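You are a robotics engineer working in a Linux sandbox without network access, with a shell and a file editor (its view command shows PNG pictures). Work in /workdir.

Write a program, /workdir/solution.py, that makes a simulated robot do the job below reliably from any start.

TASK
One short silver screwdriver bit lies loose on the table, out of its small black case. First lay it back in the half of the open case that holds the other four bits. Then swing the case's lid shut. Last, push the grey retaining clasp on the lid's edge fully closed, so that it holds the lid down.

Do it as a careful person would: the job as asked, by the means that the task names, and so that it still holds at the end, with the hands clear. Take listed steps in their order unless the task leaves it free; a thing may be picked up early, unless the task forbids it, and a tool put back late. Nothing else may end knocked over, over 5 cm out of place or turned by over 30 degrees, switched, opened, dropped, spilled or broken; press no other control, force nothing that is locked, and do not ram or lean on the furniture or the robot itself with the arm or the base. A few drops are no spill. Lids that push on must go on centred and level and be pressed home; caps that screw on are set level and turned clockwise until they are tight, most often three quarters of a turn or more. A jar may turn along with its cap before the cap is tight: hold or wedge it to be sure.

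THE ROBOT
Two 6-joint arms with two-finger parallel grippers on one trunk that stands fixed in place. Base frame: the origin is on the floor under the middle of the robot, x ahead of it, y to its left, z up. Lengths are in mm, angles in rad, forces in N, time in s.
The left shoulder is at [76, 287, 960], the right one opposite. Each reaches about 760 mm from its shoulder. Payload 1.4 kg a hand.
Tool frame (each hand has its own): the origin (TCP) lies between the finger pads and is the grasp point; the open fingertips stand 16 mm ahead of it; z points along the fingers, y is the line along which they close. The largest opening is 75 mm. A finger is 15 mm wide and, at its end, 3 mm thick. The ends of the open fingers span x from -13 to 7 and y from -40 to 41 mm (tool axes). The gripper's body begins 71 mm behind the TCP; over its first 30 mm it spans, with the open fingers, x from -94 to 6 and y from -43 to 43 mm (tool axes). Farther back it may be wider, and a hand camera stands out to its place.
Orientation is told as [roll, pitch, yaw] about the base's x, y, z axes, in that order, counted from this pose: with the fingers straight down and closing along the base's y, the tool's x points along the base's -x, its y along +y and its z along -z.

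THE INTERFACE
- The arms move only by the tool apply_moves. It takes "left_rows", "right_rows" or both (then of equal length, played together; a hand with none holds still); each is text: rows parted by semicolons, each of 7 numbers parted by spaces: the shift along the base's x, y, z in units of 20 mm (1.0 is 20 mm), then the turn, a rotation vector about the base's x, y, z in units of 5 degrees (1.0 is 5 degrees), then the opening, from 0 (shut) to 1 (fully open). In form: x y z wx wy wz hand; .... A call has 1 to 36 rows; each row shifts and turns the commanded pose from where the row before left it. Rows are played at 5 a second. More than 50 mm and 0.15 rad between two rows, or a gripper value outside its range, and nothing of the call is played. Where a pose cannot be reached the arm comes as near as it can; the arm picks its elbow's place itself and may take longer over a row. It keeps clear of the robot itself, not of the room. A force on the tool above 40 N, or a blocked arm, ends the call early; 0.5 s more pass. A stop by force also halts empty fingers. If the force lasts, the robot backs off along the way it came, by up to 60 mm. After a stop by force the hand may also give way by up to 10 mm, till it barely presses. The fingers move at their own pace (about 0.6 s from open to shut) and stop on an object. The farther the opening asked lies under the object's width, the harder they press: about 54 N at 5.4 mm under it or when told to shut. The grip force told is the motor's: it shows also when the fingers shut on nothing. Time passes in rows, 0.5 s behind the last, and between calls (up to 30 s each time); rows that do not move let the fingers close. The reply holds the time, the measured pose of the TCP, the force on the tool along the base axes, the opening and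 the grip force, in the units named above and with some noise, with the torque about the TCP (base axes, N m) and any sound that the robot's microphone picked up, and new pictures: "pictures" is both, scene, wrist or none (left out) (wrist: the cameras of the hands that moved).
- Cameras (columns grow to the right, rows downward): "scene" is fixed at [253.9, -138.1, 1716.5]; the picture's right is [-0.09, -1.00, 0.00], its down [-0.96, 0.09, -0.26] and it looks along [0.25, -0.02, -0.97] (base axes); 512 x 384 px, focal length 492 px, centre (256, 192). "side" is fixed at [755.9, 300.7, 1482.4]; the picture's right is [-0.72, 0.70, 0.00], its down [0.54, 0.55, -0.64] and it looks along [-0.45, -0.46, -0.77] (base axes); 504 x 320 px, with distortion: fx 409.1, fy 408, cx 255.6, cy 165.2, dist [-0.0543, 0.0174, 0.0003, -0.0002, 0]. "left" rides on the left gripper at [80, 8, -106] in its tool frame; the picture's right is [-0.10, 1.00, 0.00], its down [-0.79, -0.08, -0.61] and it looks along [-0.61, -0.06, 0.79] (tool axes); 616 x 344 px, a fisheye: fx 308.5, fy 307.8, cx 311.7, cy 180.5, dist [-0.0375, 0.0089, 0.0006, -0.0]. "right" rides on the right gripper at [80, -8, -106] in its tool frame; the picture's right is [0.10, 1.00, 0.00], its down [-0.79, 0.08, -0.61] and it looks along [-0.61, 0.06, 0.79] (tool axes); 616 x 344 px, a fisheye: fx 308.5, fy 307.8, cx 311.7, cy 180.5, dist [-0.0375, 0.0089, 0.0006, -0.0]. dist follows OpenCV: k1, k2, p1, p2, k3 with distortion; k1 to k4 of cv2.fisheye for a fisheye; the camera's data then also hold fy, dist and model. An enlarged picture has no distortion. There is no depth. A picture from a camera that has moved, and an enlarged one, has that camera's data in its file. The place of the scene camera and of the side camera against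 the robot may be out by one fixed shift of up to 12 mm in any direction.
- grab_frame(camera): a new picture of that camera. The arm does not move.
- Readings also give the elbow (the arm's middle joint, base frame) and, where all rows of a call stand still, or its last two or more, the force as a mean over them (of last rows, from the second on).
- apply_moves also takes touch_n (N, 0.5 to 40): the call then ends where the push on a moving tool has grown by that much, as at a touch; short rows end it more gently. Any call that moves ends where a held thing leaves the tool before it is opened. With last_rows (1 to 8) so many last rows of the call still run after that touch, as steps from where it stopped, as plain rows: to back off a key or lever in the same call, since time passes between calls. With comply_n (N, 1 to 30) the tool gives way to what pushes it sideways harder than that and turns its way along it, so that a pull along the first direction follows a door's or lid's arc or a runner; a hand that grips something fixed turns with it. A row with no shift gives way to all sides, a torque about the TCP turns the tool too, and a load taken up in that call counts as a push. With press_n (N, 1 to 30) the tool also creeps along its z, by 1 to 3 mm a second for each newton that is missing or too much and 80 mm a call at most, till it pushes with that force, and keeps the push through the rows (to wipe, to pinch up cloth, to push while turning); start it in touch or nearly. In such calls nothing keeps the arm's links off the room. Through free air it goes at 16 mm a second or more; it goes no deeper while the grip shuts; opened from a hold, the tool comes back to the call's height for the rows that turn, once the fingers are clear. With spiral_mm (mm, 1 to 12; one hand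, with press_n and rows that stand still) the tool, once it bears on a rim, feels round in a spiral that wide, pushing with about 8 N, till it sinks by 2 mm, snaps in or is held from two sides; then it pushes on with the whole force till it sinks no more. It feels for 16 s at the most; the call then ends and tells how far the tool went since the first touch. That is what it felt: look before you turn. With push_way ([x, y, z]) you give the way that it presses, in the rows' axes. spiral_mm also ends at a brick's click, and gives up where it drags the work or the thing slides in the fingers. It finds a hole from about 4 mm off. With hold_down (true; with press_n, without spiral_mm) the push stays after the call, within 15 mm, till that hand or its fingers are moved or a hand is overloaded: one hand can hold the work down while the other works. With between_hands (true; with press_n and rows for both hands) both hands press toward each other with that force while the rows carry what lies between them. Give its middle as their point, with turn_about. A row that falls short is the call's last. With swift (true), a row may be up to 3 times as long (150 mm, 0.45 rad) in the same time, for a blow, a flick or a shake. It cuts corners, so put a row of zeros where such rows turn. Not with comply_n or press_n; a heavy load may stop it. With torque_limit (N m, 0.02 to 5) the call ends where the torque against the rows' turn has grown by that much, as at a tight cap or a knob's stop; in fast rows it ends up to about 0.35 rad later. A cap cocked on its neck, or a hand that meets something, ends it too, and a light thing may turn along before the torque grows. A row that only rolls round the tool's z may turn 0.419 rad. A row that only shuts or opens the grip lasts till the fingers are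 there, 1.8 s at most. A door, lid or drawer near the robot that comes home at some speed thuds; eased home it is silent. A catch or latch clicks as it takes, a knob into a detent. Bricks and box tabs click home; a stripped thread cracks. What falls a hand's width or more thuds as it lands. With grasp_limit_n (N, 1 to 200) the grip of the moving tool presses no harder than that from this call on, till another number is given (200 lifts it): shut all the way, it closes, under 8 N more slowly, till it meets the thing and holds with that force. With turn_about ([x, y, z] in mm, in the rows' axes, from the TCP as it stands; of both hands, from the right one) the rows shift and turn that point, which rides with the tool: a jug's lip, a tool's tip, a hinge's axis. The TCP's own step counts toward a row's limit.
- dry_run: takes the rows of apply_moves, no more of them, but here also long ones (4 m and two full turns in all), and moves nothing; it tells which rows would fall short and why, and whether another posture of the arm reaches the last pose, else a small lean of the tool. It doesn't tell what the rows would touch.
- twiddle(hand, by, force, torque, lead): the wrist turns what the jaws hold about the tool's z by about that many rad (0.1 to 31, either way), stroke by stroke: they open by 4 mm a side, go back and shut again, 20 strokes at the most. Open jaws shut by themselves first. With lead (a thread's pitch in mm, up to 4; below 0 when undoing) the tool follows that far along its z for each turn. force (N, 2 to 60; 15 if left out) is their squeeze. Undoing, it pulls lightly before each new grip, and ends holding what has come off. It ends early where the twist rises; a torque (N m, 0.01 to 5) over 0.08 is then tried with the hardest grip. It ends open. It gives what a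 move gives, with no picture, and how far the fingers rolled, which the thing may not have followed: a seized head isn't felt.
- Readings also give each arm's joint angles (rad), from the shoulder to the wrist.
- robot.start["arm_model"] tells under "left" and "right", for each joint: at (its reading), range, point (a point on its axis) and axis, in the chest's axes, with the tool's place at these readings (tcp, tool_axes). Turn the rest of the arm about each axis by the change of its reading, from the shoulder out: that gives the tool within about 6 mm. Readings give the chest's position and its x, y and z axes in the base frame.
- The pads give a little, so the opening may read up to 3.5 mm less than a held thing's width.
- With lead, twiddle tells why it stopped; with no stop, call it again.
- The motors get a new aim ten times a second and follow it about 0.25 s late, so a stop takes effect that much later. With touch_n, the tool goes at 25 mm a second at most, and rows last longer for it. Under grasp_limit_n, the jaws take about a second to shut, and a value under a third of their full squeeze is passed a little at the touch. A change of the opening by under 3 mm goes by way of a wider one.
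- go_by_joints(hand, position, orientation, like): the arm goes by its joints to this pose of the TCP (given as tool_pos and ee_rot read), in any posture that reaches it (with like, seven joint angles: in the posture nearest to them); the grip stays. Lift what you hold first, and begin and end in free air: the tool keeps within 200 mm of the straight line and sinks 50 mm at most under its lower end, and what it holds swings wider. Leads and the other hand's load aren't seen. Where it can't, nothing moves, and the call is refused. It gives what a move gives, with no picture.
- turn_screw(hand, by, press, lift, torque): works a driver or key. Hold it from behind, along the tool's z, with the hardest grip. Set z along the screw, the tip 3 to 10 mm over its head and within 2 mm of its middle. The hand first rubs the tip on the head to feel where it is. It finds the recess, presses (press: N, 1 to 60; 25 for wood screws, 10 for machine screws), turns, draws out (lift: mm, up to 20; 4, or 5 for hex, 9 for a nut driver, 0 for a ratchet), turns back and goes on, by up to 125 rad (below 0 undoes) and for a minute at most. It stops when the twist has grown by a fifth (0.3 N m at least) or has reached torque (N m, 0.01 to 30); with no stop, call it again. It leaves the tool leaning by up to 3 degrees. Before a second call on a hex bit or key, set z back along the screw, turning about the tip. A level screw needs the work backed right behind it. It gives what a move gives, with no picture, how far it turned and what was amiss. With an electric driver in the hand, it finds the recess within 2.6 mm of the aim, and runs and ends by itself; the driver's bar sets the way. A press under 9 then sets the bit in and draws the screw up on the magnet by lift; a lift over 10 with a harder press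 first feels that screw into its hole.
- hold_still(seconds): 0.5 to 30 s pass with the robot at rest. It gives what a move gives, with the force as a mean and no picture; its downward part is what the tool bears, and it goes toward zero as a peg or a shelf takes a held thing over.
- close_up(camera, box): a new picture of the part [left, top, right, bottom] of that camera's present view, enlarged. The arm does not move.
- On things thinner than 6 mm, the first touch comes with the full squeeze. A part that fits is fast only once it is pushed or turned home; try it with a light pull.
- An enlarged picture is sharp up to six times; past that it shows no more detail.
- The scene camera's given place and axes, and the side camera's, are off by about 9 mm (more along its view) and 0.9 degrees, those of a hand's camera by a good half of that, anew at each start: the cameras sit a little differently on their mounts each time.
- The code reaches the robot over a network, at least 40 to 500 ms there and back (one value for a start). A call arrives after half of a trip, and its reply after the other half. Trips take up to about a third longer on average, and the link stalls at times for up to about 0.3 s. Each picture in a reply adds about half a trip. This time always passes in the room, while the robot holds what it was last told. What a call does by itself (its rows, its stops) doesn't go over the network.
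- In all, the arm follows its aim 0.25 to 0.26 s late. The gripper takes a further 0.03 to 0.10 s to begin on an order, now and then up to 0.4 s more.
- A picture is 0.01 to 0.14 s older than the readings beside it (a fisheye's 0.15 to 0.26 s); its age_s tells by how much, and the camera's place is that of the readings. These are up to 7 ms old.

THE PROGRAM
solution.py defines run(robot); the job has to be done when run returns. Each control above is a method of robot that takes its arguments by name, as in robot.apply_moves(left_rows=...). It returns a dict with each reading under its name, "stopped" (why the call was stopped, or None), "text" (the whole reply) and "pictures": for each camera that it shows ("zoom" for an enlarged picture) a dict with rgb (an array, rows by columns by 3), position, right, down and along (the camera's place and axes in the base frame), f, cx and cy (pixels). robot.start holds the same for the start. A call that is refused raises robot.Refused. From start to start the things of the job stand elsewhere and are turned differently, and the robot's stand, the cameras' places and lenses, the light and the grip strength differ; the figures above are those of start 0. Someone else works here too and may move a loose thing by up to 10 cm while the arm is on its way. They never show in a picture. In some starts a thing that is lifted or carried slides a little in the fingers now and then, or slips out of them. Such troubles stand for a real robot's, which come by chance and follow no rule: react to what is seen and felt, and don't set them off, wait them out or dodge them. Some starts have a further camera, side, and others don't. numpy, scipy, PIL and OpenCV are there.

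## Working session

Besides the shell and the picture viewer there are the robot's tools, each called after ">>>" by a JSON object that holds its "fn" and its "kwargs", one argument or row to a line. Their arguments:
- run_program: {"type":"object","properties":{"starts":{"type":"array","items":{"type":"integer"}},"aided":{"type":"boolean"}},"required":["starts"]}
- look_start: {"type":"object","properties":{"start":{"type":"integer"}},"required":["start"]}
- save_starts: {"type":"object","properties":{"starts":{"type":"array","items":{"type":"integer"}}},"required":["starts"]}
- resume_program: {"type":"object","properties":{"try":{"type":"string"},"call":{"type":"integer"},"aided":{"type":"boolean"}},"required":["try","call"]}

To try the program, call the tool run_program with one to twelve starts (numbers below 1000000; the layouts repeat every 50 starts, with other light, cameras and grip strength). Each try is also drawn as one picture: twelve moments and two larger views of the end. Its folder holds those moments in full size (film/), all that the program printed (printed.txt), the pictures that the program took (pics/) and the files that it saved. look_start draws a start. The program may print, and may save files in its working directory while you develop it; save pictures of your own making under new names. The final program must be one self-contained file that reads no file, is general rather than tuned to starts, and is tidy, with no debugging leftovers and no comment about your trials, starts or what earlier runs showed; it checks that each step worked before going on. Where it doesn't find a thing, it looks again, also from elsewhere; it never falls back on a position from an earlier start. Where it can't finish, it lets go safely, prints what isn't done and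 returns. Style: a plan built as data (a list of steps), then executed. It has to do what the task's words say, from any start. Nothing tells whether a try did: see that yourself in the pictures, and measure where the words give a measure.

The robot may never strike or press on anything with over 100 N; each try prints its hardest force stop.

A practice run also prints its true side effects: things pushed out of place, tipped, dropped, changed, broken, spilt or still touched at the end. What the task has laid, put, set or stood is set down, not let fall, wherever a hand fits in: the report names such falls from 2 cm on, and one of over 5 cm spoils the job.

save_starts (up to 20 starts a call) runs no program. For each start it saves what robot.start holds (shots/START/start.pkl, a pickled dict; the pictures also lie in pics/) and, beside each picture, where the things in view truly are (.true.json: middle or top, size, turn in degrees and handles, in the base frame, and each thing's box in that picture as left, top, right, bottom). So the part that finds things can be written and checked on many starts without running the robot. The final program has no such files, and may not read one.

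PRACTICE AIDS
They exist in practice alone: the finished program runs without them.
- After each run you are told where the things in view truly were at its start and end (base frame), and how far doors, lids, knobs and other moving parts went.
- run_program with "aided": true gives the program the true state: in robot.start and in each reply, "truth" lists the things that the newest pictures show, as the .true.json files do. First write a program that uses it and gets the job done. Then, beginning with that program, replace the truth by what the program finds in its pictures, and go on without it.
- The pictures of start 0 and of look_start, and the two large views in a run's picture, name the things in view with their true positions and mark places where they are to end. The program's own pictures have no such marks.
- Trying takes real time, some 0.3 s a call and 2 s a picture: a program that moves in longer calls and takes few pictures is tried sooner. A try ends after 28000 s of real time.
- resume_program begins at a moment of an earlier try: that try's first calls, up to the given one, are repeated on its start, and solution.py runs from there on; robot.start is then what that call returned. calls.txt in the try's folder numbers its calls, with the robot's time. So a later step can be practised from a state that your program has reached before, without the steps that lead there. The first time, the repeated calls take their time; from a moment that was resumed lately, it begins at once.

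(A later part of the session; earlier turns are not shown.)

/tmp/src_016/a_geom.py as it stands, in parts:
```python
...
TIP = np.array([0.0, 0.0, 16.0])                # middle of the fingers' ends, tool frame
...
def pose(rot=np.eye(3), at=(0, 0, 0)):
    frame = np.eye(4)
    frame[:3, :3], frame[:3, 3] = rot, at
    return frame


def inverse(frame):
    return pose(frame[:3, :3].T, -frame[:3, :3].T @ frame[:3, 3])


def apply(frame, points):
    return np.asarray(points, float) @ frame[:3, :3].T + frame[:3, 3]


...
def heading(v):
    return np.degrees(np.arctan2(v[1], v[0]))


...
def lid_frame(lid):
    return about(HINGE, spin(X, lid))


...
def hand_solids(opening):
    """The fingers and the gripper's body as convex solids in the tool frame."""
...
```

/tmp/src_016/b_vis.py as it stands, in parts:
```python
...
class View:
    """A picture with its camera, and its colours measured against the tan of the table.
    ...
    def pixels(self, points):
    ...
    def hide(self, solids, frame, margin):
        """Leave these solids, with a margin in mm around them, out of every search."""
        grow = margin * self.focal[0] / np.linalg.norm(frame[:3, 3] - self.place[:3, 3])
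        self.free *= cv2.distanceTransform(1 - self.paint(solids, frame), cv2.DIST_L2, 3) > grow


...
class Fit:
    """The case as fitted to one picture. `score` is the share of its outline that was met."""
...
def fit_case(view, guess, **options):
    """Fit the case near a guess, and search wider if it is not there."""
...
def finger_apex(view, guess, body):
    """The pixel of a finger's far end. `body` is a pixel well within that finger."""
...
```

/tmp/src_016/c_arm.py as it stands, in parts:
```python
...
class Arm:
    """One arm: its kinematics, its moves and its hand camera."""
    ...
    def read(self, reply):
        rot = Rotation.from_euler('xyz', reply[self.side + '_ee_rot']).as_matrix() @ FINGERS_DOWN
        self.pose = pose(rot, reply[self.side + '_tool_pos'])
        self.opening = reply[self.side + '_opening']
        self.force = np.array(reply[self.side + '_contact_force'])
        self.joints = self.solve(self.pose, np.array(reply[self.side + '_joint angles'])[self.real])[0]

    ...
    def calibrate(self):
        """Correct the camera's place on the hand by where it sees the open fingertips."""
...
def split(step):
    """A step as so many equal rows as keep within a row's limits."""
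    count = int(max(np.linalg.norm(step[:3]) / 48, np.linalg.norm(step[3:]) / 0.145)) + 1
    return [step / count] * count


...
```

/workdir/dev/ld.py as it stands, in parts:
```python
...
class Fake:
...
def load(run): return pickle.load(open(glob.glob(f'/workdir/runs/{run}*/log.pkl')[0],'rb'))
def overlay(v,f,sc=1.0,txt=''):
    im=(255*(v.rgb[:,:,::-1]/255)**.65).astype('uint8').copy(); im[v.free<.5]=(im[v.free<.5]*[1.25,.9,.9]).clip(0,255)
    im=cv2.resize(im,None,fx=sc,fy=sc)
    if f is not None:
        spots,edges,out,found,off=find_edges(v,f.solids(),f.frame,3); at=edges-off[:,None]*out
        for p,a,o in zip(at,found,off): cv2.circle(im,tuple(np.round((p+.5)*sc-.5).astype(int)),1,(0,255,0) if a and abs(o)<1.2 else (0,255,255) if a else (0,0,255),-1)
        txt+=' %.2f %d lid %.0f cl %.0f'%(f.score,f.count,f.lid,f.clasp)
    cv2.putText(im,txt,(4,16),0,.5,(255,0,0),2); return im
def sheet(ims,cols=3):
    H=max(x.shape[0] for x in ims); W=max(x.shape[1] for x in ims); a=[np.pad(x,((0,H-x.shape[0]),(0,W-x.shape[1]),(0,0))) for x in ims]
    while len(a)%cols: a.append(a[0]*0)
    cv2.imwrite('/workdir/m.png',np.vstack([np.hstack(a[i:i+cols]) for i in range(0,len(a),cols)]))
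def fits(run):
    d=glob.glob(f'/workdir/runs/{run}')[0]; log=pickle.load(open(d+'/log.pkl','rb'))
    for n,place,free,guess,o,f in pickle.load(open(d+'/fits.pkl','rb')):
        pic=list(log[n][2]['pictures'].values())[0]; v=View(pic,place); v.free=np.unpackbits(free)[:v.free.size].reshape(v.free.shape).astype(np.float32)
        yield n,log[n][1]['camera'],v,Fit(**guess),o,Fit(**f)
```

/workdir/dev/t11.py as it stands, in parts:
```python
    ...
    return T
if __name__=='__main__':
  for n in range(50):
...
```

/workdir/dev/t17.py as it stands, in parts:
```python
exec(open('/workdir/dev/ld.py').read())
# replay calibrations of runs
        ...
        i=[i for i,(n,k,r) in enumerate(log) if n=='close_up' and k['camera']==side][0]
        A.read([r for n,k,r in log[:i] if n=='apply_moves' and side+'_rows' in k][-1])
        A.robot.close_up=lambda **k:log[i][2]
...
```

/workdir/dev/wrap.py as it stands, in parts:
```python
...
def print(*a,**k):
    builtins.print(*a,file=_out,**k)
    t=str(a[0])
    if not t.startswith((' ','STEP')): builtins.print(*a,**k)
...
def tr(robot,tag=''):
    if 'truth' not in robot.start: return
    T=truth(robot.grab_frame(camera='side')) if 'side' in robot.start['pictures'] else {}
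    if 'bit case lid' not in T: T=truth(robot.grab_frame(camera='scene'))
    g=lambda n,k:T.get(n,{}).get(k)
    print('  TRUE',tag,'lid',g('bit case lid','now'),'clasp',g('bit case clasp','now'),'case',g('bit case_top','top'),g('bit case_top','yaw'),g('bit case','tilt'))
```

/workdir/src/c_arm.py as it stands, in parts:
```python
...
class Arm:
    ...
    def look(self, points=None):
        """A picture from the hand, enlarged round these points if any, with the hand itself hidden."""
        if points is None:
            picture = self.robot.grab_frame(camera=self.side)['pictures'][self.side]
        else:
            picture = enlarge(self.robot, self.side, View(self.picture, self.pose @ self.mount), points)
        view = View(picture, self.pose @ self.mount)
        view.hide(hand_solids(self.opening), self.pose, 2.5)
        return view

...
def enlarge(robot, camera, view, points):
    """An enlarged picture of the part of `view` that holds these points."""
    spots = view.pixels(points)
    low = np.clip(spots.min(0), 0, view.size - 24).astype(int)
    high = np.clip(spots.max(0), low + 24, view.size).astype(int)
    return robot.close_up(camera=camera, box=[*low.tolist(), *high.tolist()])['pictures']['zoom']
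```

```bash
cd /workdir; echo == 102; grep -v touch runs/018_start102/dbg.txt | sed -n '/swing/,$p' | head -30; echo == 109;  sed -n '/swing/,$p' runs/018_start109/dbg.txt | grep -E "TRUE|STEP|fit|:" ; echo == 111; grep -v touch runs/018_start111/dbg.txt | head -60
```

```text
== 102
STEP swing the lid shut
  slant right -15
  right sees 0.95 229 lid 0 clasp -2 tip [ 24.2 -32.1  73.9] tilt [ 2.2 -0.9  1.5]
  right sees 0.87 200 lid 0 clasp -2 tip [ 20.  -24.8  68.4] tilt [ 2.2 -1.   1.6]
  slant left 5
  left sees 0.85 182 lid 0 clasp -2 tip [-32.4 129.1  59.4] tilt [-2.8  4.2 -0.2]
  left sees 0.92 204 lid 0 clasp -2 tip [-25.7 118.6  21.6] tilt [-1.8  4.2  0.5]
  left sees 0.93 212 lid 0 clasp -2 tip [-24.8 121.8  24.2] tilt [-1.9  4.1  0.6]
  TRUE 90 lid 81.8 clasp 7.7 case [551.0, -5.0, 803.0] -90.0 0
  TRUE tipped lid 111.9 clasp 8.3 case [551.0, -5.0, 803.0] -90.0 0
  TRUE lowered lid 112.3 clasp 8.3 case [551.0, -5.0, 803.0] -90.0 0
  case scene [0.41, 0.66]
  fit 0.68 57 lid 180 clasp 85 [567.   10.5 868.9] yaw 0
  fit 0.28 74 lid 0 clasp -0 [500.7  -0.8 598.6] yaw -90
  case side [0.35, 0.42]
  fit 0.44 61 lid 180 clasp 0 [553.    1.1 846.3] yaw -0
  fit 0.30 62 lid 0 clasp -0 [559.8 -20.4 821.3] yaw 7
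  case right [0.14, 0.23]
  case scene [0.41, 0.66]
  fit 0.67 56 lid 180 clasp 85 [567.   10.5 868.9] yaw 0
  fit 0.27 73 lid 0 clasp -1 [500.8  -0.9 602.2] yaw -90
  case right [0.14, 0.2]
  case scene [0.42, 0.66]
  fit 0.67 56 lid 180 clasp 85 [567.1  10.5 868.9] yaw 0
  fit 0.28 76 lid 0 clasp -1 [499.4  -0.7 594.4] yaw -90
  case left [0.19, 0.13]
  case scene [0.38, 0.64]
  fit 0.67 56 lid 180 clasp 85 [567.   10.5 868.9] yaw 0
  fit 0.27 73 lid 0 clasp -0 [500.8  -0.9 602.1] yaw -90
== 109
STEP swing the lid shut
  TRUE 90 lid 79.9 clasp 4.4 case [500.0, 49.0, 803.0] -89.0 0
  TRUE tipped lid 114.2 clasp 4.4 case [500.0, 49.0, 803.0] -89.0 0
  TRUE lowered lid 65.2 clasp 6.5 case [500.0, 50.0, 803.0] -90.0 0
  fit 1.00 252 lid 0 clasp 11 [503.1  39.7 815.8] yaw -1
STEP swing the lid shut
  TRUE 90 lid 77.5 clasp 20.3 case [500.0, 47.0, 803.0] -88.0 0
  TRUE tipped lid 110.0 clasp 20.3 case [500.0, 47.0, 803.0] -88.0 0
  TRUE lowered lid -0.0 clasp 27.6 case [500.0, 47.0, 803.0] -89.0 0
  fit 1.00 252 lid 0 clasp 22 [503.4  37.3 815.9] yaw 0
STEP swing the lid shut
  TRUE 90 lid 72.5 clasp 44.2 case [500.0, 44.0, 803.0] -87.0 0
  TRUE tipped lid 108.1 clasp 45.3 case [500.0, 44.0, 803.0] -87.0 0
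  TRUE lowered lid -0.0 clasp 50.6 case [501.0, 44.0, 803.0] -87.0 0
  fit 0.94 235 lid 0 clasp -14 [503.9  34.5 815.5] yaw 2
STEP swing the lid shut
   ! 240 None ['heard: click']
  TRUE 90 lid 62.3 clasp 90.2 case [503.0, 35.0, 803.0] -81.0 0
  TRUE tipped lid 97.4 clasp 90.3 case [502.0, 35.0, 803.0] -81.0 0
  TRUE lowered lid 0.0 clasp 90.0 case [502.0, 35.0, 803.0] -81.0 0
  fit 1.00 239 lid 0 clasp 86 [505.2  25.1 815.2] yaw 8
Not done: swing the lid shut; push the clasp closed
== 111
STEP find the case
find the case: the left camera does not show its fingertips
  case scene [0.65]
  fit 1.00 254 lid 0 clasp 1 [481.3 -11.6 813.4] yaw 0
  slots 0.36 0.96 0.96 0.97 0.97 | 0.38
STEP lay the bit in the case
  bit scene 0.77 [ 403.5 -225.5  803.2] -90.00000000000001
  plan right 0 0 -5 90
  right sees 0.95 184 lid 0 clasp 1 tip [-49.8  -3.6  48.2] tilt [1.9 1.1 0.4]
  right sees 0.82 146 lid 0 clasp 1 tip [-30.1   3.   55.5] tilt [2.2 1.  0.5]
  hand finds bit 0.55
  hand sees bit 0.51 [ -7.  -22.5  69.8] 87.5
  plan right 10 0 -5 90
  hand sees bit 0.67 [-3.2 -1.8 36.8] 87.5
  hand sees bit 0.55 [-8.5 -0.5 13.7] 86.0
  at bit -8.03710704549971 0.35156755483723146 -1.3675012681318837
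  gripped 5.6 [ 427.2 -216.1  799.1]
  hold 5.6
  hold 5.6
  right sees 0.99 133 lid 0 clasp 1 tip [-31.9  -9.2  34. ] tilt [2.4 0.8 1. ]
  right sees 1.00 125 lid 0 clasp 1 tip [-29.7  -7.3  23.3] tilt [2.4 0.8 1. ]
  right sees 1.00 122 lid 0 clasp 1 tip [-30.5  -6.   15.6] tilt [2.5 0.8 0.9]
  right sees 1.00 116 lid 0 clasp 1 tip [-31.4  -7.6  12. ] tilt [2.6 0.8 0.8]
  hold 5.6
  case scene [0.66, 0.31]
  fit 1.00 254 lid 0 clasp 1 [481.3 -11.5 813.4] yaw 0
  slots 0.63 0.97 0.95 0.96 0.98 | 0.38
STEP swing the lid shut
  slant right 0
  right sees 0.98 204 lid 0 clasp 1 tip [ 30.7 -31.5  65.4] tilt [ 3.3 -0.7  1.3]
  right sees 0.93 175 lid 0 clasp 1 tip [ 14.7 -35.6  66.2] tilt [ 3.5 -1.1  1. ]
  right sees 0.92 191 lid -0 clasp 1 tip [ 21.7 -26.6  72.9] tilt [ 3.2 -0.9  1.3]
  right sees 0.95 195 lid -0 clasp 1 tip [ 20.1 -27.2  69.9] tilt [ 3.4 -0.8  1.5]
  slant left 0
  left sees 0.90 175 lid -0 clasp 1 tip [-28.1 130.6  58.8] tilt [-0.3  4.9  1.5]
  left sees 0.83 174 lid 0 clasp 1 tip [-28.5 120.2  24. ] tilt [-0.1  4.7  1.7]
  TRUE 90 lid -0.0 clasp 0.0 case [503.0, -15.0, 803.0] -88.0 0
  TRUE tipped lid -0.0 clasp 0.0 case [503.0, -15.0, 803.0] -88.0 0
  TRUE lowered lid -0.0 clasp 0.0 case [503.0, -15.0, 803.0] -88.0 0
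  case scene [0.66, 0.31]
  fit 1.00 253 lid 0 clasp 0 [484.  -26.4 813.3] yaw 2
  slots 0.66 0.97 0.96 0.95 0.97 | 0.39
STEP swing the lid shut
  slant right -5
  right sees 0.99 218 lid 0 clasp 0 tip [ 34.1 -34.7  64.3] tilt [ 3.1 -1.   3. ]
  right sees 0.77 161 lid 0 clasp 0 tip [ 16.3 -36.7  70.5] tilt [ 3.5 -0.9  3.2]
  right sees 0.81 173 lid 0 clasp 0 tip [ 20.4 -25.6  70.8] tilt [ 3.5 -0.9  3.2]
  slant left 0
  left sees 0.87 178 lid -0 clasp 0 tip [-23.1 130.3  60.3] tilt [-0.2  5.1  3.1]
  left sees 0.81 169 lid 0 clasp 0 tip [-29.6 120.4  24.8] tilt [0.  4.9 3.3]
  left sees 0.82 172 lid 0 clasp 0 tip [-28.7 120.2  25.1] tilt [-0.1  4.8  3.6]
  left sees 0.80 168 lid 0 clasp 0 tip [-25.9 123.   23.6] tilt [-0.   4.8  3.6]
  TRUE 90 lid -0.0 clasp -0.0 case [505.0, -28.0, 803.0] -87.0 0
  TRUE tipped lid -0.0 clasp -0.0 case [505.0, -28.0, 803.0] -87.0 0
  TRUE lowered lid -0.0 clasp -0.0 case [505.0, -28.0, 803.0] -87.0 0
  case scene [0.65, 0.31]
  fit 1.00 253 lid 0 clasp 0 [486.9 -39.1 813.2] yaw 3
  slots 0.72 0.98 0.97 0.96 0.95 | 0.39
STEP swing the lid shut
  slant right -10
```

```bash
cd /workdir && echo == 113; head -60 runs/018_start113/dbg.txt; for s in 103 105 110 112 114 115; do echo == $s; grep -E "TRUE (90|tip|low)" runs/018_start$s/dbg.txt | cut -c1-70; done
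```

```text
== 113
STEP find the case
  case scene [0.69]
  fit 0.99 266 lid 0 clasp -1 [495.7  56.9 797.9] yaw 0
  slots 0.36 1.01 1.04 1.06 1.08 | 0.38
  case scene [0.69, 0.34]
  fit 0.99 266 lid 0 clasp -1 [495.7  56.9 797.9] yaw 0
  slots 0.36 1.01 1.04 1.06 1.08 | 0.38
STEP lay the bit in the case
  bit scene 0.67 [480.6 -34.8 803.2] -50.00000000000001
  plan right 20 0 -5 90
  right sees 0.99 161 lid 0 clasp -1 tip [-39.7   6.   53.3] tilt [1.  0.  1.9]
  right sees 1.00 155 lid 0 clasp -1 tip [-31.1   1.2  54.3] tilt [1.  0.  1.8]
  hand finds bit 0.63
  hand sees bit 0.38 [ 8.5  2.  72.5] -47.0
  plan right 20 0 -5 90
  hand sees bit 0.42 [ 3.6 -0.7 36.3] -47.0
    touch [479.6 -36.4 812. ] [2.1 1.5 1.1]
    touch [480.2 -36.3 802.6] [0.7 0.4 1.6]
    touch [480.3 -36.5 801.8] [3.8 3.3 6.4]
  hand sees bit 0.38 [53.7 26.9 -6.3] -35.0
  at bit 51.0754674481168 -38.57187522928774 12.192285682906444
    touch [455.6  25.5 804.5] [-3.1 -4.   1.4]
    touch [455.5  25.6 803.2] [2.4 1.4 6.6]
    touch [455.6  25.5 803.1] [-0.1  0.8  6.7]
  hand sees bit 0.29 [-15.   52.1  23.1] -47.0
  at bit -5.213685330760143 -54.39017352210965 -12.096855431838
    touch [498.9  63.6 816.3] [1.8 2.6 5.4]
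    touch [500.1  62.3 816.4] [-1.9 -1.2  2.8]
  hand sees bit 0.36 [25.6 22.9 10.5] -59.0
  at bit 30.103805908693232 -17.210655862814633 -11.370934256473104
    touch [499.2 103.  825.9] [0.1 0.1 8.4]
    touch [499.7 103.2 825.8] [-1.6 -1.9  7.5]
  hand sees bit 0.35 [-17.6 -44.4  37.6] -47.0
  at bit 13.708626458925778 -50.52889875734951 -11.29050608399424
lay the bit in the case: the bit is out of reach
  case scene [0.67, 0.34]
  fit 1.00 266 lid 0 clasp 0 [529.8 125.2 797.2] yaw -6
  slots 0.39 1.08 1.09 1.09 1.11 | 0.37
STEP lay the bit in the case
  bit scene 0.66 [480.6 -34.8 803.2] -50.00000000000001
  plan right 30 0 -20 90
  right sees 1.00 148 lid -0 clasp 0 tip [-34.6   0.9  45. ] tilt [ 0.3 -0.3 -3.8]
  right sees 1.00 148 lid -0 clasp 0 tip [-34.4   2.3  47.8] tilt [ 0.5 -0.4 -4.2]
  hand finds bit 0.56
  hand sees bit 0.36 [25.6 -3.7 68.4] -48.5
  plan right 30 0 -20 90
  hand sees bit 0.39 [10.1  1.2 35.6] -48.5
    touch [473.6 -37.1 809. ] [-2.5 -2.   0.8]
    touch [479.7 -31.6 804.8] [-1.6 -2.1  1. ]
    touch [479.8 -32.1 802.5] [2.5 2.1 3.9]
  hand sees bit 0.38 [-2.1 -2.4 14.9] -48.5
  at bit -1.3301252794080938 2.3721842673019182 -0.08466370471957892
  gripped 5.5 [475.8 -35.6 802.2]
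  hold 5.5
  hold 5.5
  right sees 1.00 149 lid -0 clasp 0 tip [-24.9  -4.1  32.5] tilt [ 0.5 -0.4 -3.8]
  right sees 1.00 145 lid -0 clasp 0 tip [-33.1  -2.5  22.1] tilt [ 0.4 -0.5 -3.9]
  right sees 1.00 145 lid -0 clasp 0 tip [-31.6  -1.2  23.2] tilt [ 0.5 -0.6 -4. ]
  right sees 1.00 141 lid -0 clasp 0 tip [-29.   -0.   19.2] tilt [ 0.2 -0.3 -5. ]
  right sees 1.00 140 lid -0 clasp 0 tip [-27.6   0.6  18.7] tilt [ 0.1 -0.3 -5.2]
== 103
  TRUE 90 lid 85.0 clasp 3.6 case [500.0, 48.0, 803.0] -89.0 0
  TRUE tipped lid 136.7 clasp 1.8 case [500.0, 48.0, 803.0] -89.0 0
  TRUE lowered lid 180.0 clasp 0.0 case [500.0, 50.0, 803.0] -89.0 0
== 105
  TRUE 90 lid 82.8 clasp 3.8 case [501.0, 48.0, 803.0] -90.0 0
  TRUE tipped lid 134.3 clasp 2.4 case [501.0, 48.0, 803.0] -90.0 0
  TRUE lowered lid 180.0 clasp 0.0 case [500.0, 50.0, 803.0] -90.0 0
== 110
  TRUE 90 lid 85.2 clasp 5.5 case [551.0, -55.0, 803.0] -90.0 0
  TRUE tipped lid 136.5 clasp 3.9 case [551.0, -55.0, 803.0] -90.0 0
  TRUE lowered lid 180.0 clasp 2.4 case [550.0, -53.0, 803.0] -90.0 0
== 112
  TRUE 90 lid 86.4 clasp 6.2 case [551.0, -6.0, 803.0] -89.0 0
  TRUE tipped lid 134.1 clasp 5.5 case [551.0, -6.0, 803.0] -89.0 0
  TRUE lowered lid 180.0 clasp 3.0 case [551.0, -3.0, 803.0] -89.0 0
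== 114
  TRUE 90 lid 84.5 clasp 2.6 case [501.0, 48.0, 803.0] -90.0 0
  TRUE tipped lid 139.0 clasp 0.7 case [501.0, 48.0, 803.0] -90.0 0
  TRUE lowered lid 180.0 clasp 0.0 case [500.0, 50.0, 803.0] -90.0 0
== 115
  TRUE 90 lid 84.2 clasp 1.6 case [449.0, -52.0, 803.0] -90.0 0
  TRUE tipped lid 120.9 clasp 1.6 case [449.0, -52.0, 803.0] -90.0 0
  TRUE lowered lid 64.8 clasp 2.5 case [449.0, -52.0, 803.0] -90.0 0
  TRUE 90 lid 84.8 clasp 9.2 case [449.0, -54.0, 803.0] -89.0 0
  TRUE tipped lid 122.9 clasp 9.2 case [449.0, -54.0, 803.0] -89.0 0
  TRUE lowered lid 64.5 clasp 9.9 case [449.0, -54.0, 803.0] -89.0 0
  TRUE 90 lid 81.0 clasp 25.6 case [449.0, -55.0, 803.0] -89.0 0
  TRUE tipped lid 131.1 clasp 25.2 case [449.0, -55.0, 803.0] -89.0 0
  TRUE lowered lid 180.0 clasp 22.6 case [449.0, -53.0, 803.0] -89.0 0
```

```bash
cd /workdir && cat > dev/t20.py <<'E'
exec(open('dev/ld.py').read())
ims=[]
for run in sys.argv[1:]:
    log=load(run); k=0
    for n in range(2,len(log)-2):
        if [log[n+i][0] for i in range(3)]==['grab_frame','close_up','close_up'] and log[n+1][1]['camera']=='left':
            k+=1
            if k%2==0 and k<5:
              for i in (1,2):
                r=log[n+i][2]; im=r['pictures']['zoom']['rgb']; im=(255*(im[:,:,::-1]/255)**.5).astype('uint8').copy()
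                T=[t.get('now') for t in r.get('truth',[]) if 'lid' in t['name']]
                cv2.putText(im,f'{run} {n+i} {T}',(4,16),0,.5,(255,0,0),2)
                ims.append(cv2.resize(im,None,fx=.8,fy=.8))
sheet(ims,4)
E
python3 dev/t20.py 018_start115 018_start109 018_start102 018_start114
```

```text
(no output)
```

View /workdir/m.png

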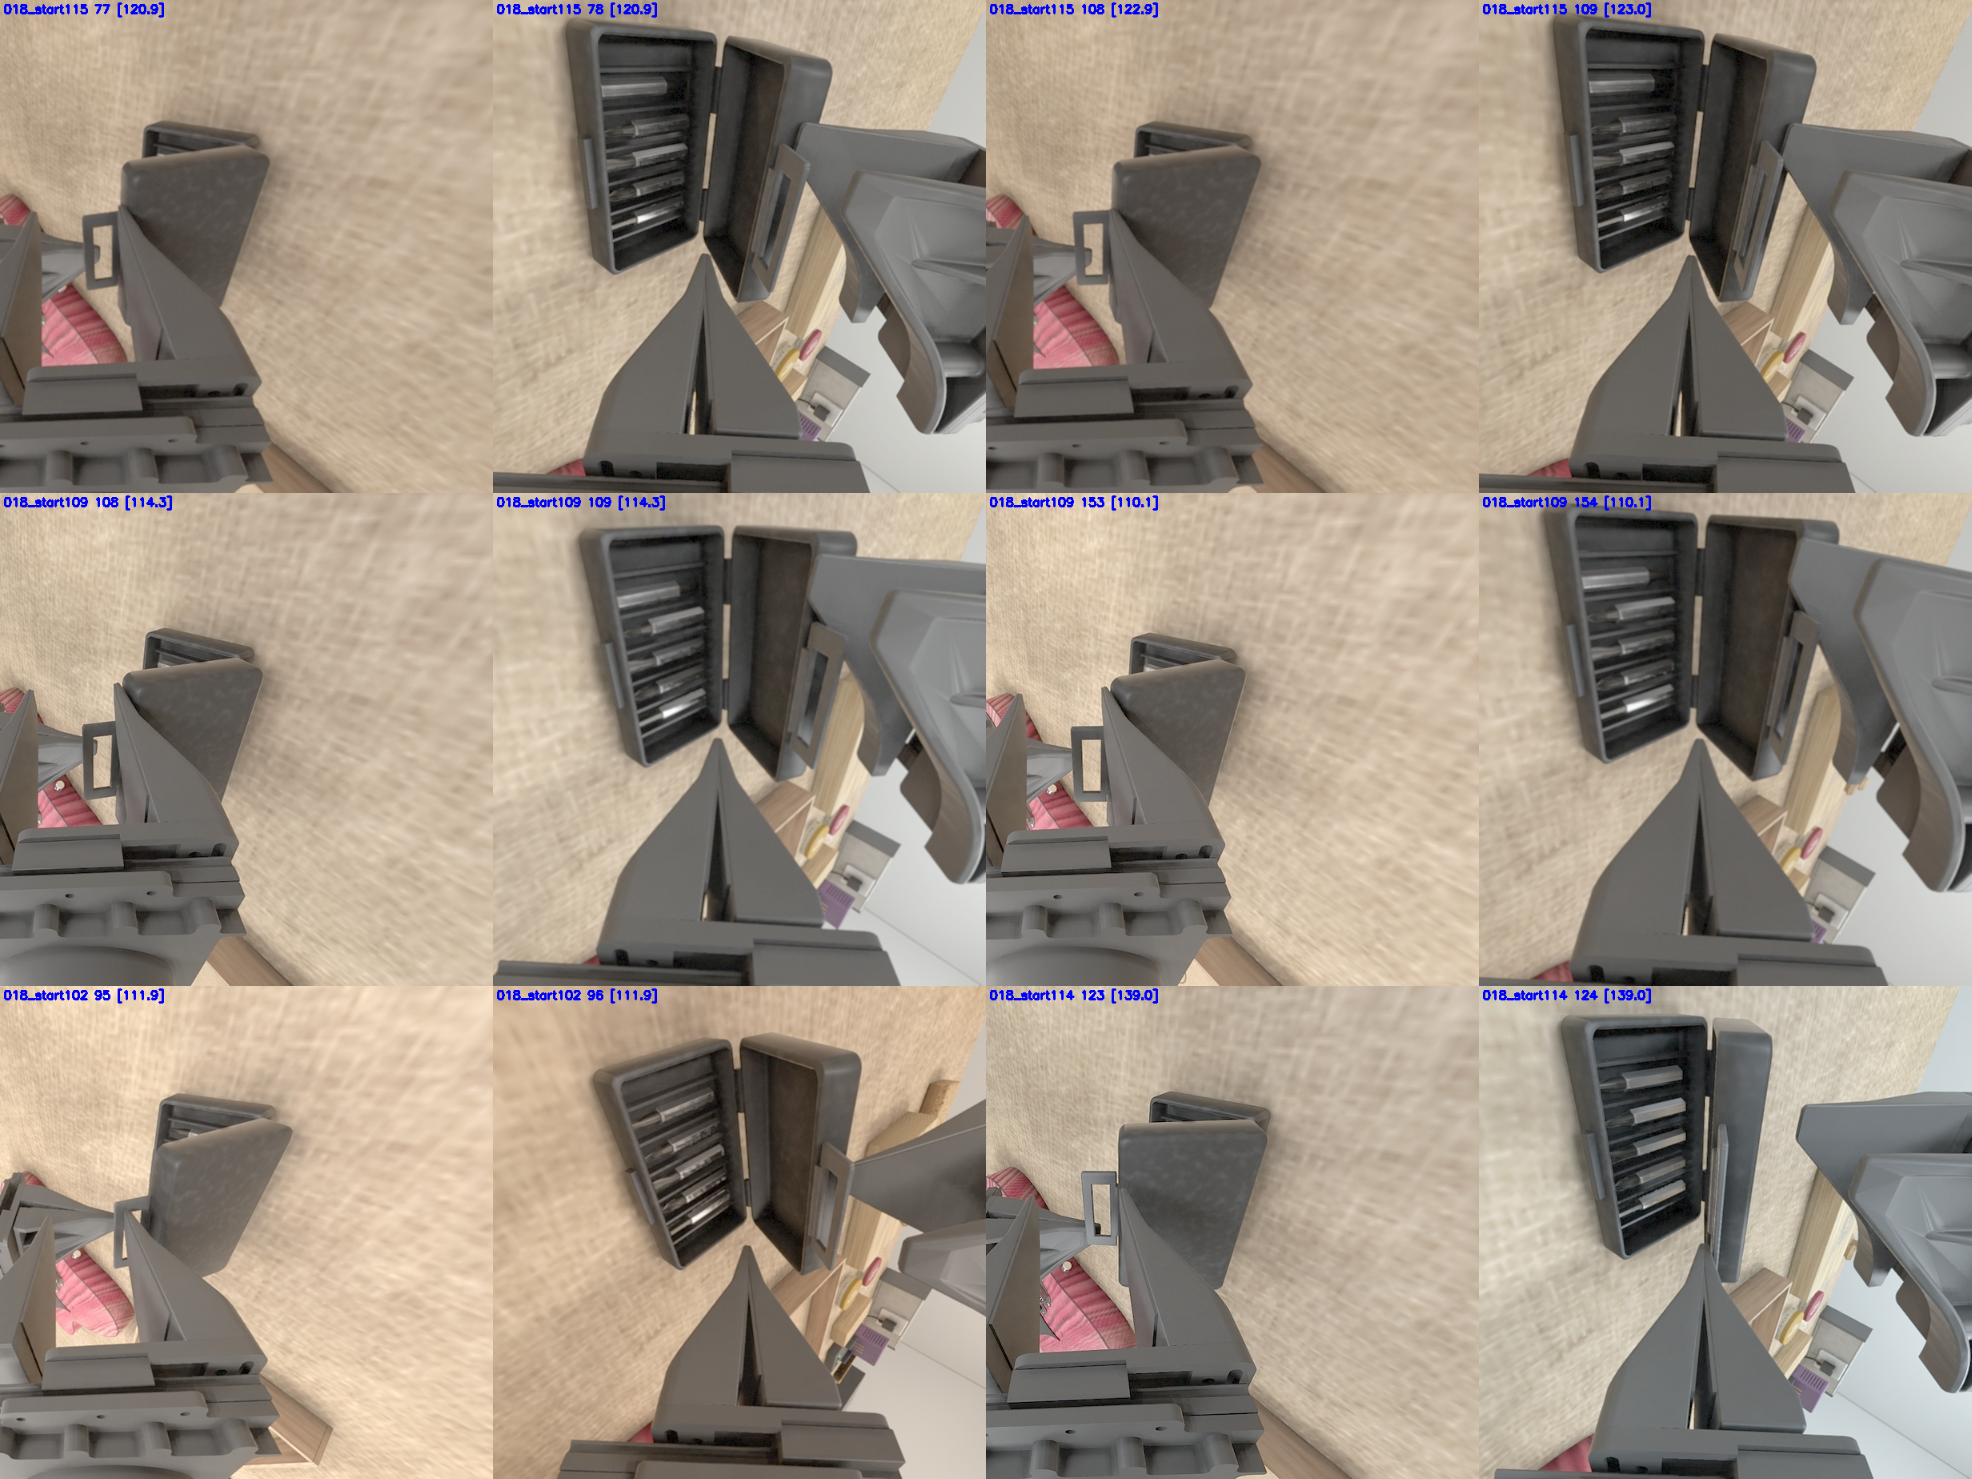

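```bash
cd /workdir && cat dev/t17.py; cat > dev/t21.py <<'E'
exec(open('dev/ld.py').read())
# show calibration pictures
def calib_pics(run):
    log=load(run); arms={s:Arm(Fake(log[0][2]),s) for s in ('left','right')}
    for n,(name,a,r) in enumerate(log):
        if name=='apply_moves':
            for s in arms: arms[s].read(r)
        if name=='grab_frame': break
        if name=='close_up': yield n,arms[a['camera']],r
ims=[]
if __name__=='__main__':
  for run in sys.argv[1:]:
    for n,arm,r in calib_pics(run):
        arm.robot.close_up=lambda **k:r
        m0=arm.mount.copy(); v=View(r['pictures']['zoom'],m0)
        ap=np.array([[6.0, side * (arm.opening / 2 + 1.3), 11.6] for side in (-1, 1)])
        seen=[finger_apex(v, v.pixels(apex), v.pixels(apex + [-8, 9 * np.sign(apex[1]), -32])) for apex in ap]
        ok=arm.calibrate()
        im=(255*(v.rgb[:,:,::-1]/255)**.65).astype('uint8').copy()
        for p,s in zip(ap,seen):
            cv2.circle(im,tuple(v.pixels(p).astype(int)),3,(255,0,0),-1); cv2.circle(im,tuple(v.pixels(p+[-8,9*np.sign(p[1]),-32]).astype(int)),3,(255,255,0),-1)
            if s is not None: cv2.circle(im,tuple(s.astype(int)),3,(0,0,255),-1)
        cv2.putText(im,f'{run} {n} {arm.side} {ok} {arm.mount[:3,3]-m0[:3,3]}',(4,20),0,.6,(255,0,0),2)
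        print(run,n,arm.side,ok,m0[:3,3],arm.mount[:3,3],arm.opening)
        ims.append(cv2.resize(im,None,fx=.6,fy=.6))
  sheet(ims,4)
E
python3 dev/t21.py 018_start105 018_start111 018_start109 018_start115
```

```text
exec(open('/workdir/dev/ld.py').read())
# replay calibrations of runs
import glob
for run in sorted(glob.glob('/workdir/runs/'+sys.argv[1]+'*')):
    log=pickle.load(open(run+'/log.pkl','rb')); s=run.split('/')[-1]
    for side in ('left','right'):
        A=Arm(Fake(log[0][2]),side); m=A.mount.copy()
        i=[i for i,(n,k,r) in enumerate(log) if n=='close_up' and k['camera']==side][0]
        A.read([r for n,k,r in log[:i] if n=='apply_moves' and side+'_rows' in k][-1])
        A.robot.close_up=lambda **k:log[i][2]
        ok=A.calibrate(); s+='  %s %s %s open %.1f'%(side,ok,A.mount[:3,3],A.opening)
    print(s)
018_start105 2 left True [  79.7    8.3 -106.7] [  81.1    6.  -106.9] 54.9
018_start105 4 right False [  79.2   -8.  -106.1] [  79.2   -8.  -106.1] 55.1
018_start105 6 right False [  79.2   -8.  -106.1] [  79.2   -8.  -106.1] 55.1
018_start105 8 right False [  79.2   -8.  -106.1] [  79.2   -8.  -106.1] 55.1
018_start105 10 right False [  79.2   -8.  -106.1] [  79.2   -8.  -106.1] 55.1
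018_start111 2 left False [  79.     7.7 -106.9] [  79.     7.7 -106.9] 54.9
018_start111 4 left False [  79.     7.7 -106.9] [  79.     7.7 -106.9] 54.9
018_start111 6 left False [  79.     7.7 -106.9] [  79.     7.7 -106.9] 54.9
018_start111 8 left False [  79.     7.7 -106.9] [  79.     7.7 -106.9] 54.9
018_start109 2 left True [  79.4    7.6 -106.9] [  78.6    7.7 -113.9] 55.1
018_start109 4 right True [  80.    -7.9 -106. ] [  70.5   -6.9 -101.5] 55.3
018_start115 2 left True [  79.7    7.8 -106.8] [  78.     4.1 -103.7] 54.9
018_start115 4 right False [  79.1   -7.3 -105.9] [  79.1   -7.3 -105.9] 54.8
018_start115 6 right True [  79.1   -7.3 -105.9] [  77.2   -2.9 -107.2] 54.8
```

View /workdir/m.png

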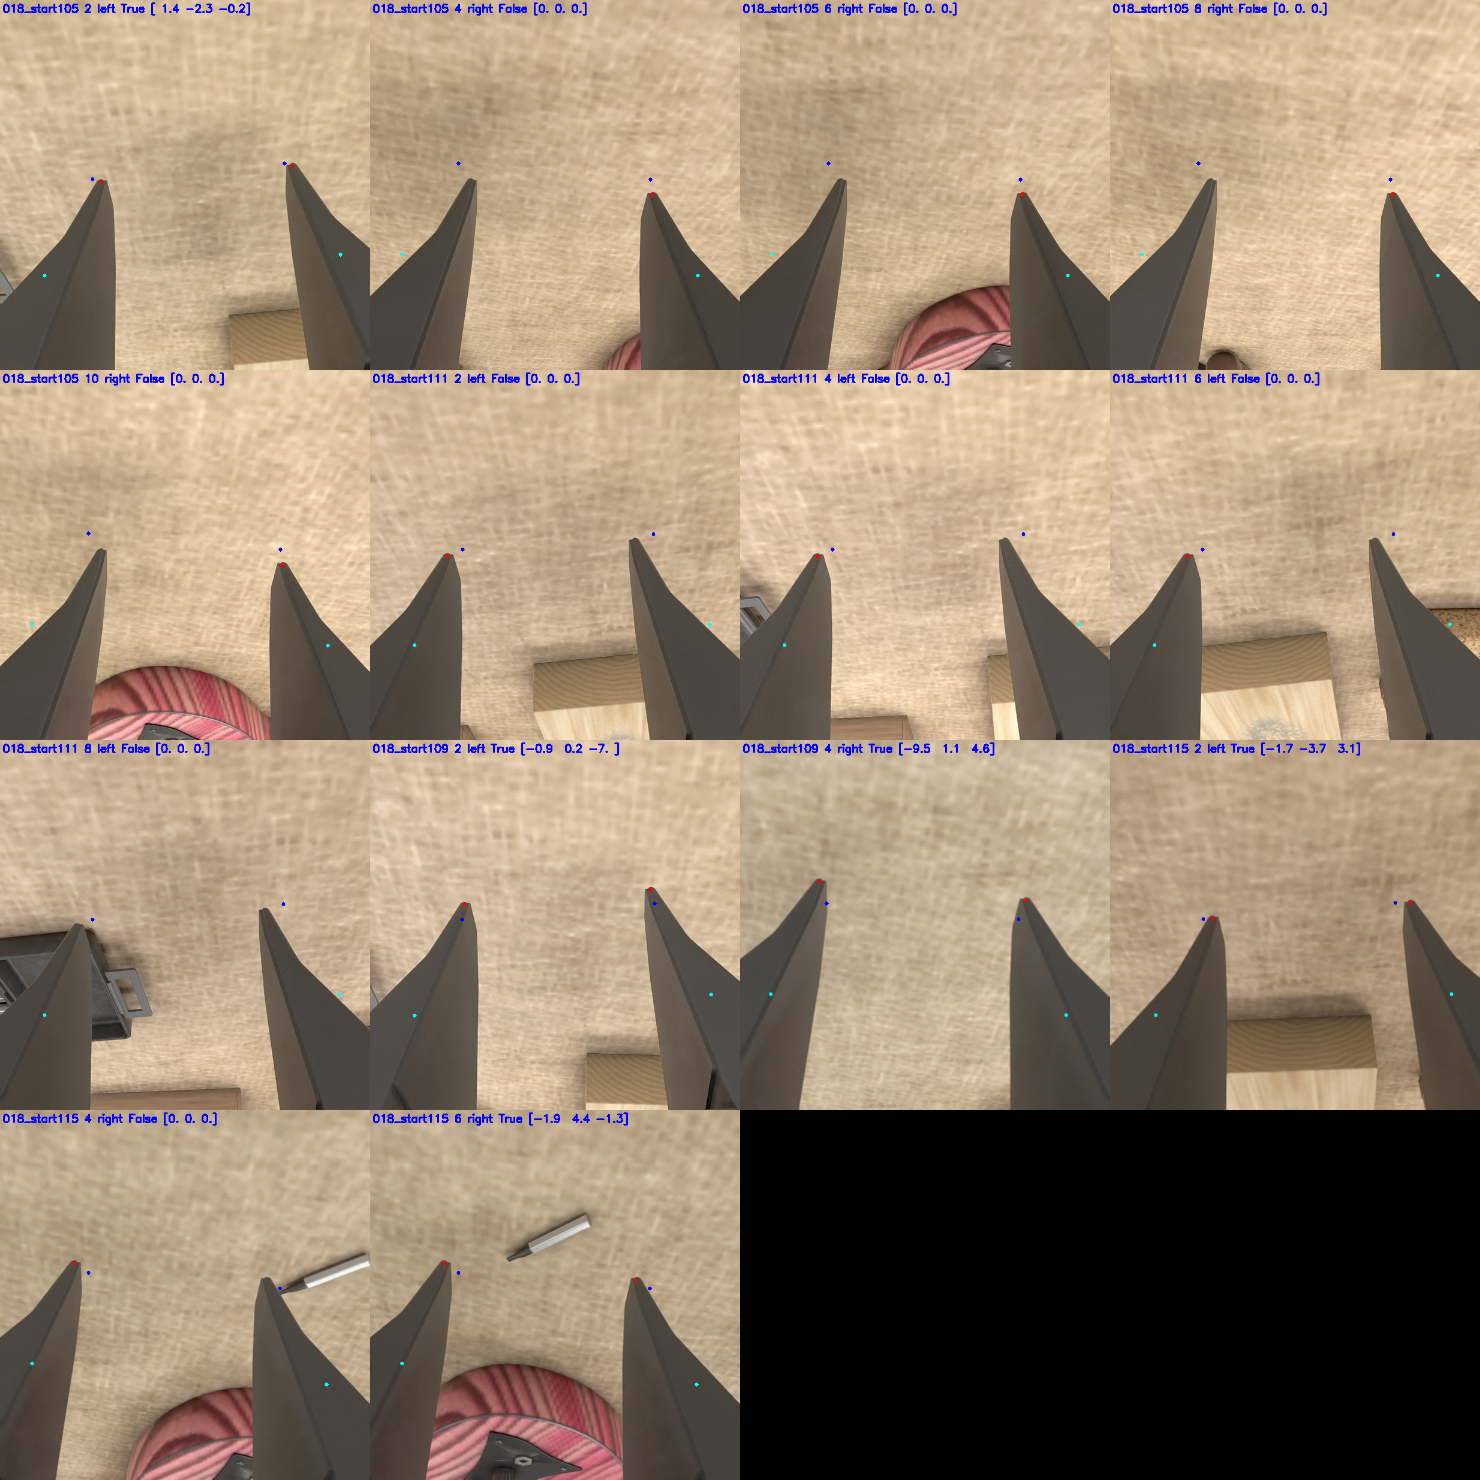

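```bash
cd /workdir && cat >> dev/ld.py <<'E'
def replay(run):
    """yields n,name,args,reply,arms with mounts/case fits as in the run"""
    d=glob.glob(f'/workdir/runs/{run}')[0]; log=pickle.load(open(d+'/log.pkl','rb'))
    F={x[0]:x for x in pickle.load(open(d+'/fits.pkl','rb'))}
    arms={s:Arm(Fake(log[0][2]),s) for s in ('left','right')}
    for n,(name,a,r) in enumerate(log):
        if name=='apply_moves':
            for s in arms:
                if s+'_rows' in a: arms[s].read(r)
        if n in F and a.get('camera') in arms:
            A=arms[a['camera']]; A.mount=inverse(A.pose)@F[n][1]; A.case=Fit(**F[n][5])
        yield n,name,a,r,arms,log
def hview(arm,r):
    v=View(list(r['pictures'].values())[0],arm.pose@arm.mount); v.hide(hand_solids(arm.opening),arm.pose,2.5); return v
def tval(r,name,key='now'):
    return ([t.get(key) for t in r.get('truth',[]) if t['name']==name and key in t]+[np.nan])[0]
E
cat > dev/t22.py <<'E'
exec(open('dev/ld.py').read())
ims=[]
for d in sorted(glob.glob('runs/01[68]_*')):
    run=d.split('/')[1]; k=0
    if run.endswith(('111','113')): continue
    for n,name,a,r,arms,log in replay(run):
        if name=='close_up' and n>2 and n+1<len(log):
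            first=[log[n+i][0] for i in (-1,0,1)]==['grab_frame','close_up','close_up'] and a['camera']=='left'
            second=[log[n+i][0] for i in (-2,-1,0)]==['grab_frame','close_up','close_up'] and a['camera']=='right' and log[n-1][1]['camera']=='left'
            if not(first or second): continue
            A=arms[a['camera']]; O=arms['left' if second else 'right']; v=hview(A,r)
            v.hide(hand_solids(O.opening), A.case.frame @ inverse(O.case.frame) @ O.pose, 6)
            k+=first
            if k>2: break
            nom=85 if k%2 else 125
            f=max((fit_case(v,Fit(A.case.frame,l,A.case.clasp),free_lid=True,free_clasp=True) for l in ((nom,) if k%2 else (112,124,136))),key=lambda f:f.score)
            low=apply(A.pose,TIP+[0,20*np.sign(-A.pose[2,1]),0])
            s='%s %s true %.0f fit %.0f (%.2f %d) clasp %.0f/%.0f'%(run[4:],a['camera'],tval(r,'bit case lid'),f.lid,f.score,f.count,tval(r,'bit case clasp'),f.clasp)
            if first: s+=' finger in lid frame %s  old %s yaw %.1f'%(apply(inverse(f.frame@lid_frame(f.lid)),low), apply(inverse(A.case.frame),low)-apply(inverse(f.frame),low),heading(A.case.frame[:3,0]))
            print(s)
            if run[-3:] in('109','115','102'): ims.append(overlay(v,f,.8,run[4:]))
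sheet(ims,4)
E
python3 dev/t22.py
```

```text
start1 left true 86 fit 85 (0.70 123) clasp 6/6 finger in lid frame [-30.6 110.6  15.6]  old [ 7.4 -1.7  1.5] yaw -1.9
start1 right true 86 fit 85 (0.91 253) clasp 6/6
start1 left true 137 fit 135 (1.00 141) clasp 4/4 finger in lid frame [-35.  105.5  -9. ]  old [ 8.6 -2.7  0.7] yaw -1.9
start1 right true 137 fit 136 (0.86 197) clasp 4/0
start19 left true 87 fit 86 (0.72 140) clasp 5/5 finger in lid frame [-22.8 111.1  14.6]  old [-2.4 -1.8  1.7] yaw 1.1
start19 right true 87 fit 86 (0.91 238) clasp 5/5
start19 left true 137 fit 136 (0.99 179) clasp 4/4 finger in lid frame [-23.1 104.4  -8.9]  old [-2.6 -2.7  1.4] yaw 1.1
start19 right true 137 fit 136 (0.93 203) clasp 4/0
start32 left true 85 fit 84 (0.65 131) clasp 4/3 finger in lid frame [-21.  116.2  14.1]  old [-3.5 -5.2 -3.2] yaw -1.1
start32 right true 85 fit 83 (0.85 238) clasp 4/5
start32 left true 138 fit 136 (0.98 187) clasp 2/2 finger in lid frame [-21.2 110.4 -17.4]  old [-3.8 -3.8 -6.7] yaw -1.1
start32 right true 138 fit 137 (0.83 190) clasp 2/-2
start49 left true 82 fit 83 (0.64 134) clasp 7/10 finger in lid frame [-18.4 112.9  16.1]  old [-5.2 -4.8 -2.9] yaw 1.0
start49 right true 82 fit 81 (0.96 273) clasp 7/7
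start49 left true 134 fit 133 (0.96 184) clasp 5/6 finger in lid frame [-20.6 107.7 -12.3]  old [-6.3 -7.9 -4.9] yaw 1.0
start49 right true 134 fit 133 (0.89 208) clasp 5/1
start8 left true 83 fit 82 (0.66 135) clasp 9/10 finger in lid frame [-16.8 112.   15.6]  old [-7.2 -5.5  2.2] yaw 2.5
start8 right true 83 fit 81 (0.87 251) clasp 9/10
start8 left true 127 fit 125 (0.98 187) clasp 9/9 finger in lid frame [-15.3 105.9   1.6]  old [-8.6 -5.7  2.6] yaw 2.5
start8 right true 127 fit 125 (0.80 151) clasp 9/-1
start102 left true 82 fit 81 (0.61 130) clasp 8/5 finger in lid frame [-18.8 119.7  15.7]  old [-6.7 -7.3 -4.5] yaw 0.5
start102 right true 82 fit 80 (0.92 269) clasp 8/9
start102 left true 112 fit 111 (0.95 196) clasp 8/9 finger in lid frame [-17.1 118.6  16.2]  old [-6.3 -6.6 -7.5] yaw 0.5
start102 right true 112 fit 111 (0.88 217) clasp 8/9
start103 left true 85 fit 84 (0.70 133) clasp 4/4 finger in lid frame [-25.3 110.   14.3]  old [-0.7 -2.4  0.8] yaw -0.4
start103 right true 85 fit 84 (0.94 247) clasp 4/4
start103 left true 137 fit 136 (1.00 159) clasp 2/1 finger in lid frame [-28.4 102.9  -8.5]  old [ 0.4 -2.5 -0.1] yaw -0.4
start103 right true 137 fit 136 (0.89 191) clasp 2/-1
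start105 left true 83 fit 88 (0.61 116) clasp 4/3 finger in lid frame [-27.1 111.   15.1]  old [ 1.7  2.1 -0.5] yaw 0.4
start105 right true 83 fit 81 (0.91 236) clasp 4/6
start105 left true 134 fit 133 (0.98 175) clasp 2/2 finger in lid frame [-24.6 106.7 -12. ]  old [ 1.1 -6.9 -1.7] yaw 0.4
start105 right true 134 fit 133 (0.82 184) clasp 2/0
start109 left true 80 fit 79 (0.73 111) clasp 4/4 finger in lid frame [-40.4 104.2  19. ]  old [13.7 -3.3  7.4] yaw -3.9
start109 right true 80 fit 77 (0.88 234) clasp 4/8
start109 left true 114 fit 113 (0.98 127) clasp 4/9 finger in lid frame [-41.9 105.4  21.1]  old [17.2 -4.4  9.3] yaw -3.9
start109 right true 114 fit 112 (0.86 209) clasp 4/5
start110 left true 85 fit 84 (0.68 146) clasp 6/6 finger in lid frame [-26.5 110.   15.1]  old [ 1.2 -2.4  3. ] yaw 0.3
start110 right true 85 fit 83 (0.82 244) clasp 6/7
start110 left true 136 fit 135 (0.99 188) clasp 4/5 finger in lid frame [-26.  104.2  -6.9]  old [ 2.1 -2.4  4.1] yaw 0.3
start110 right true 136 fit 135 (0.79 189) clasp 4/-0
start112 left true 86 fit 85 (0.73 133) clasp 6/7 finger in lid frame [-22.2 111.1  14.8]  old [-2.6 -2.7  2.9] yaw -0.2
start112 right true 86 fit 85 (0.84 239) clasp 6/7
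start112 left true 134 fit 133 (1.00 179) clasp 6/6 finger in lid frame [-24.5 105.5  -4. ]  old [ 0.  -3.1  3.1] yaw -0.2
start112 right true 134 fit 133 (0.91 210) clasp 6/0
start114 left true 85 fit 83 (0.71 129) clasp 3/3 finger in lid frame [-27.1 109.5  15.1]  old [ 2.  -3.3  1.6] yaw 0.8
start114 right true 85 fit 83 (0.85 237) clasp 3/4
start114 left true 139 fit 136 (0.98 178) clasp 1/4 finger in lid frame [-27.3 101.8 -10. ]  old [ 1.2 -4.1  1.1] yaw 0.8
start114 right true 139 fit 138 (0.85 191) clasp 1/-5
start115 left true 84 fit 83 (0.72 143) clasp 2/2 finger in lid frame [-28.5 107.8  14. ]  old [ 3.8 -5.   4.5] yaw -1.3
start115 right true 84 fit 82 (0.91 244) clasp 2/3
start115 left true 121 fit 120 (0.98 183) clasp 2/2 finger in lid frame [-29.4 105.8  11. ]  old [ 4.4 -5.6  6. ] yaw -1.3
start115 right true 121 fit 119 (0.90 171) clasp 2/2
```

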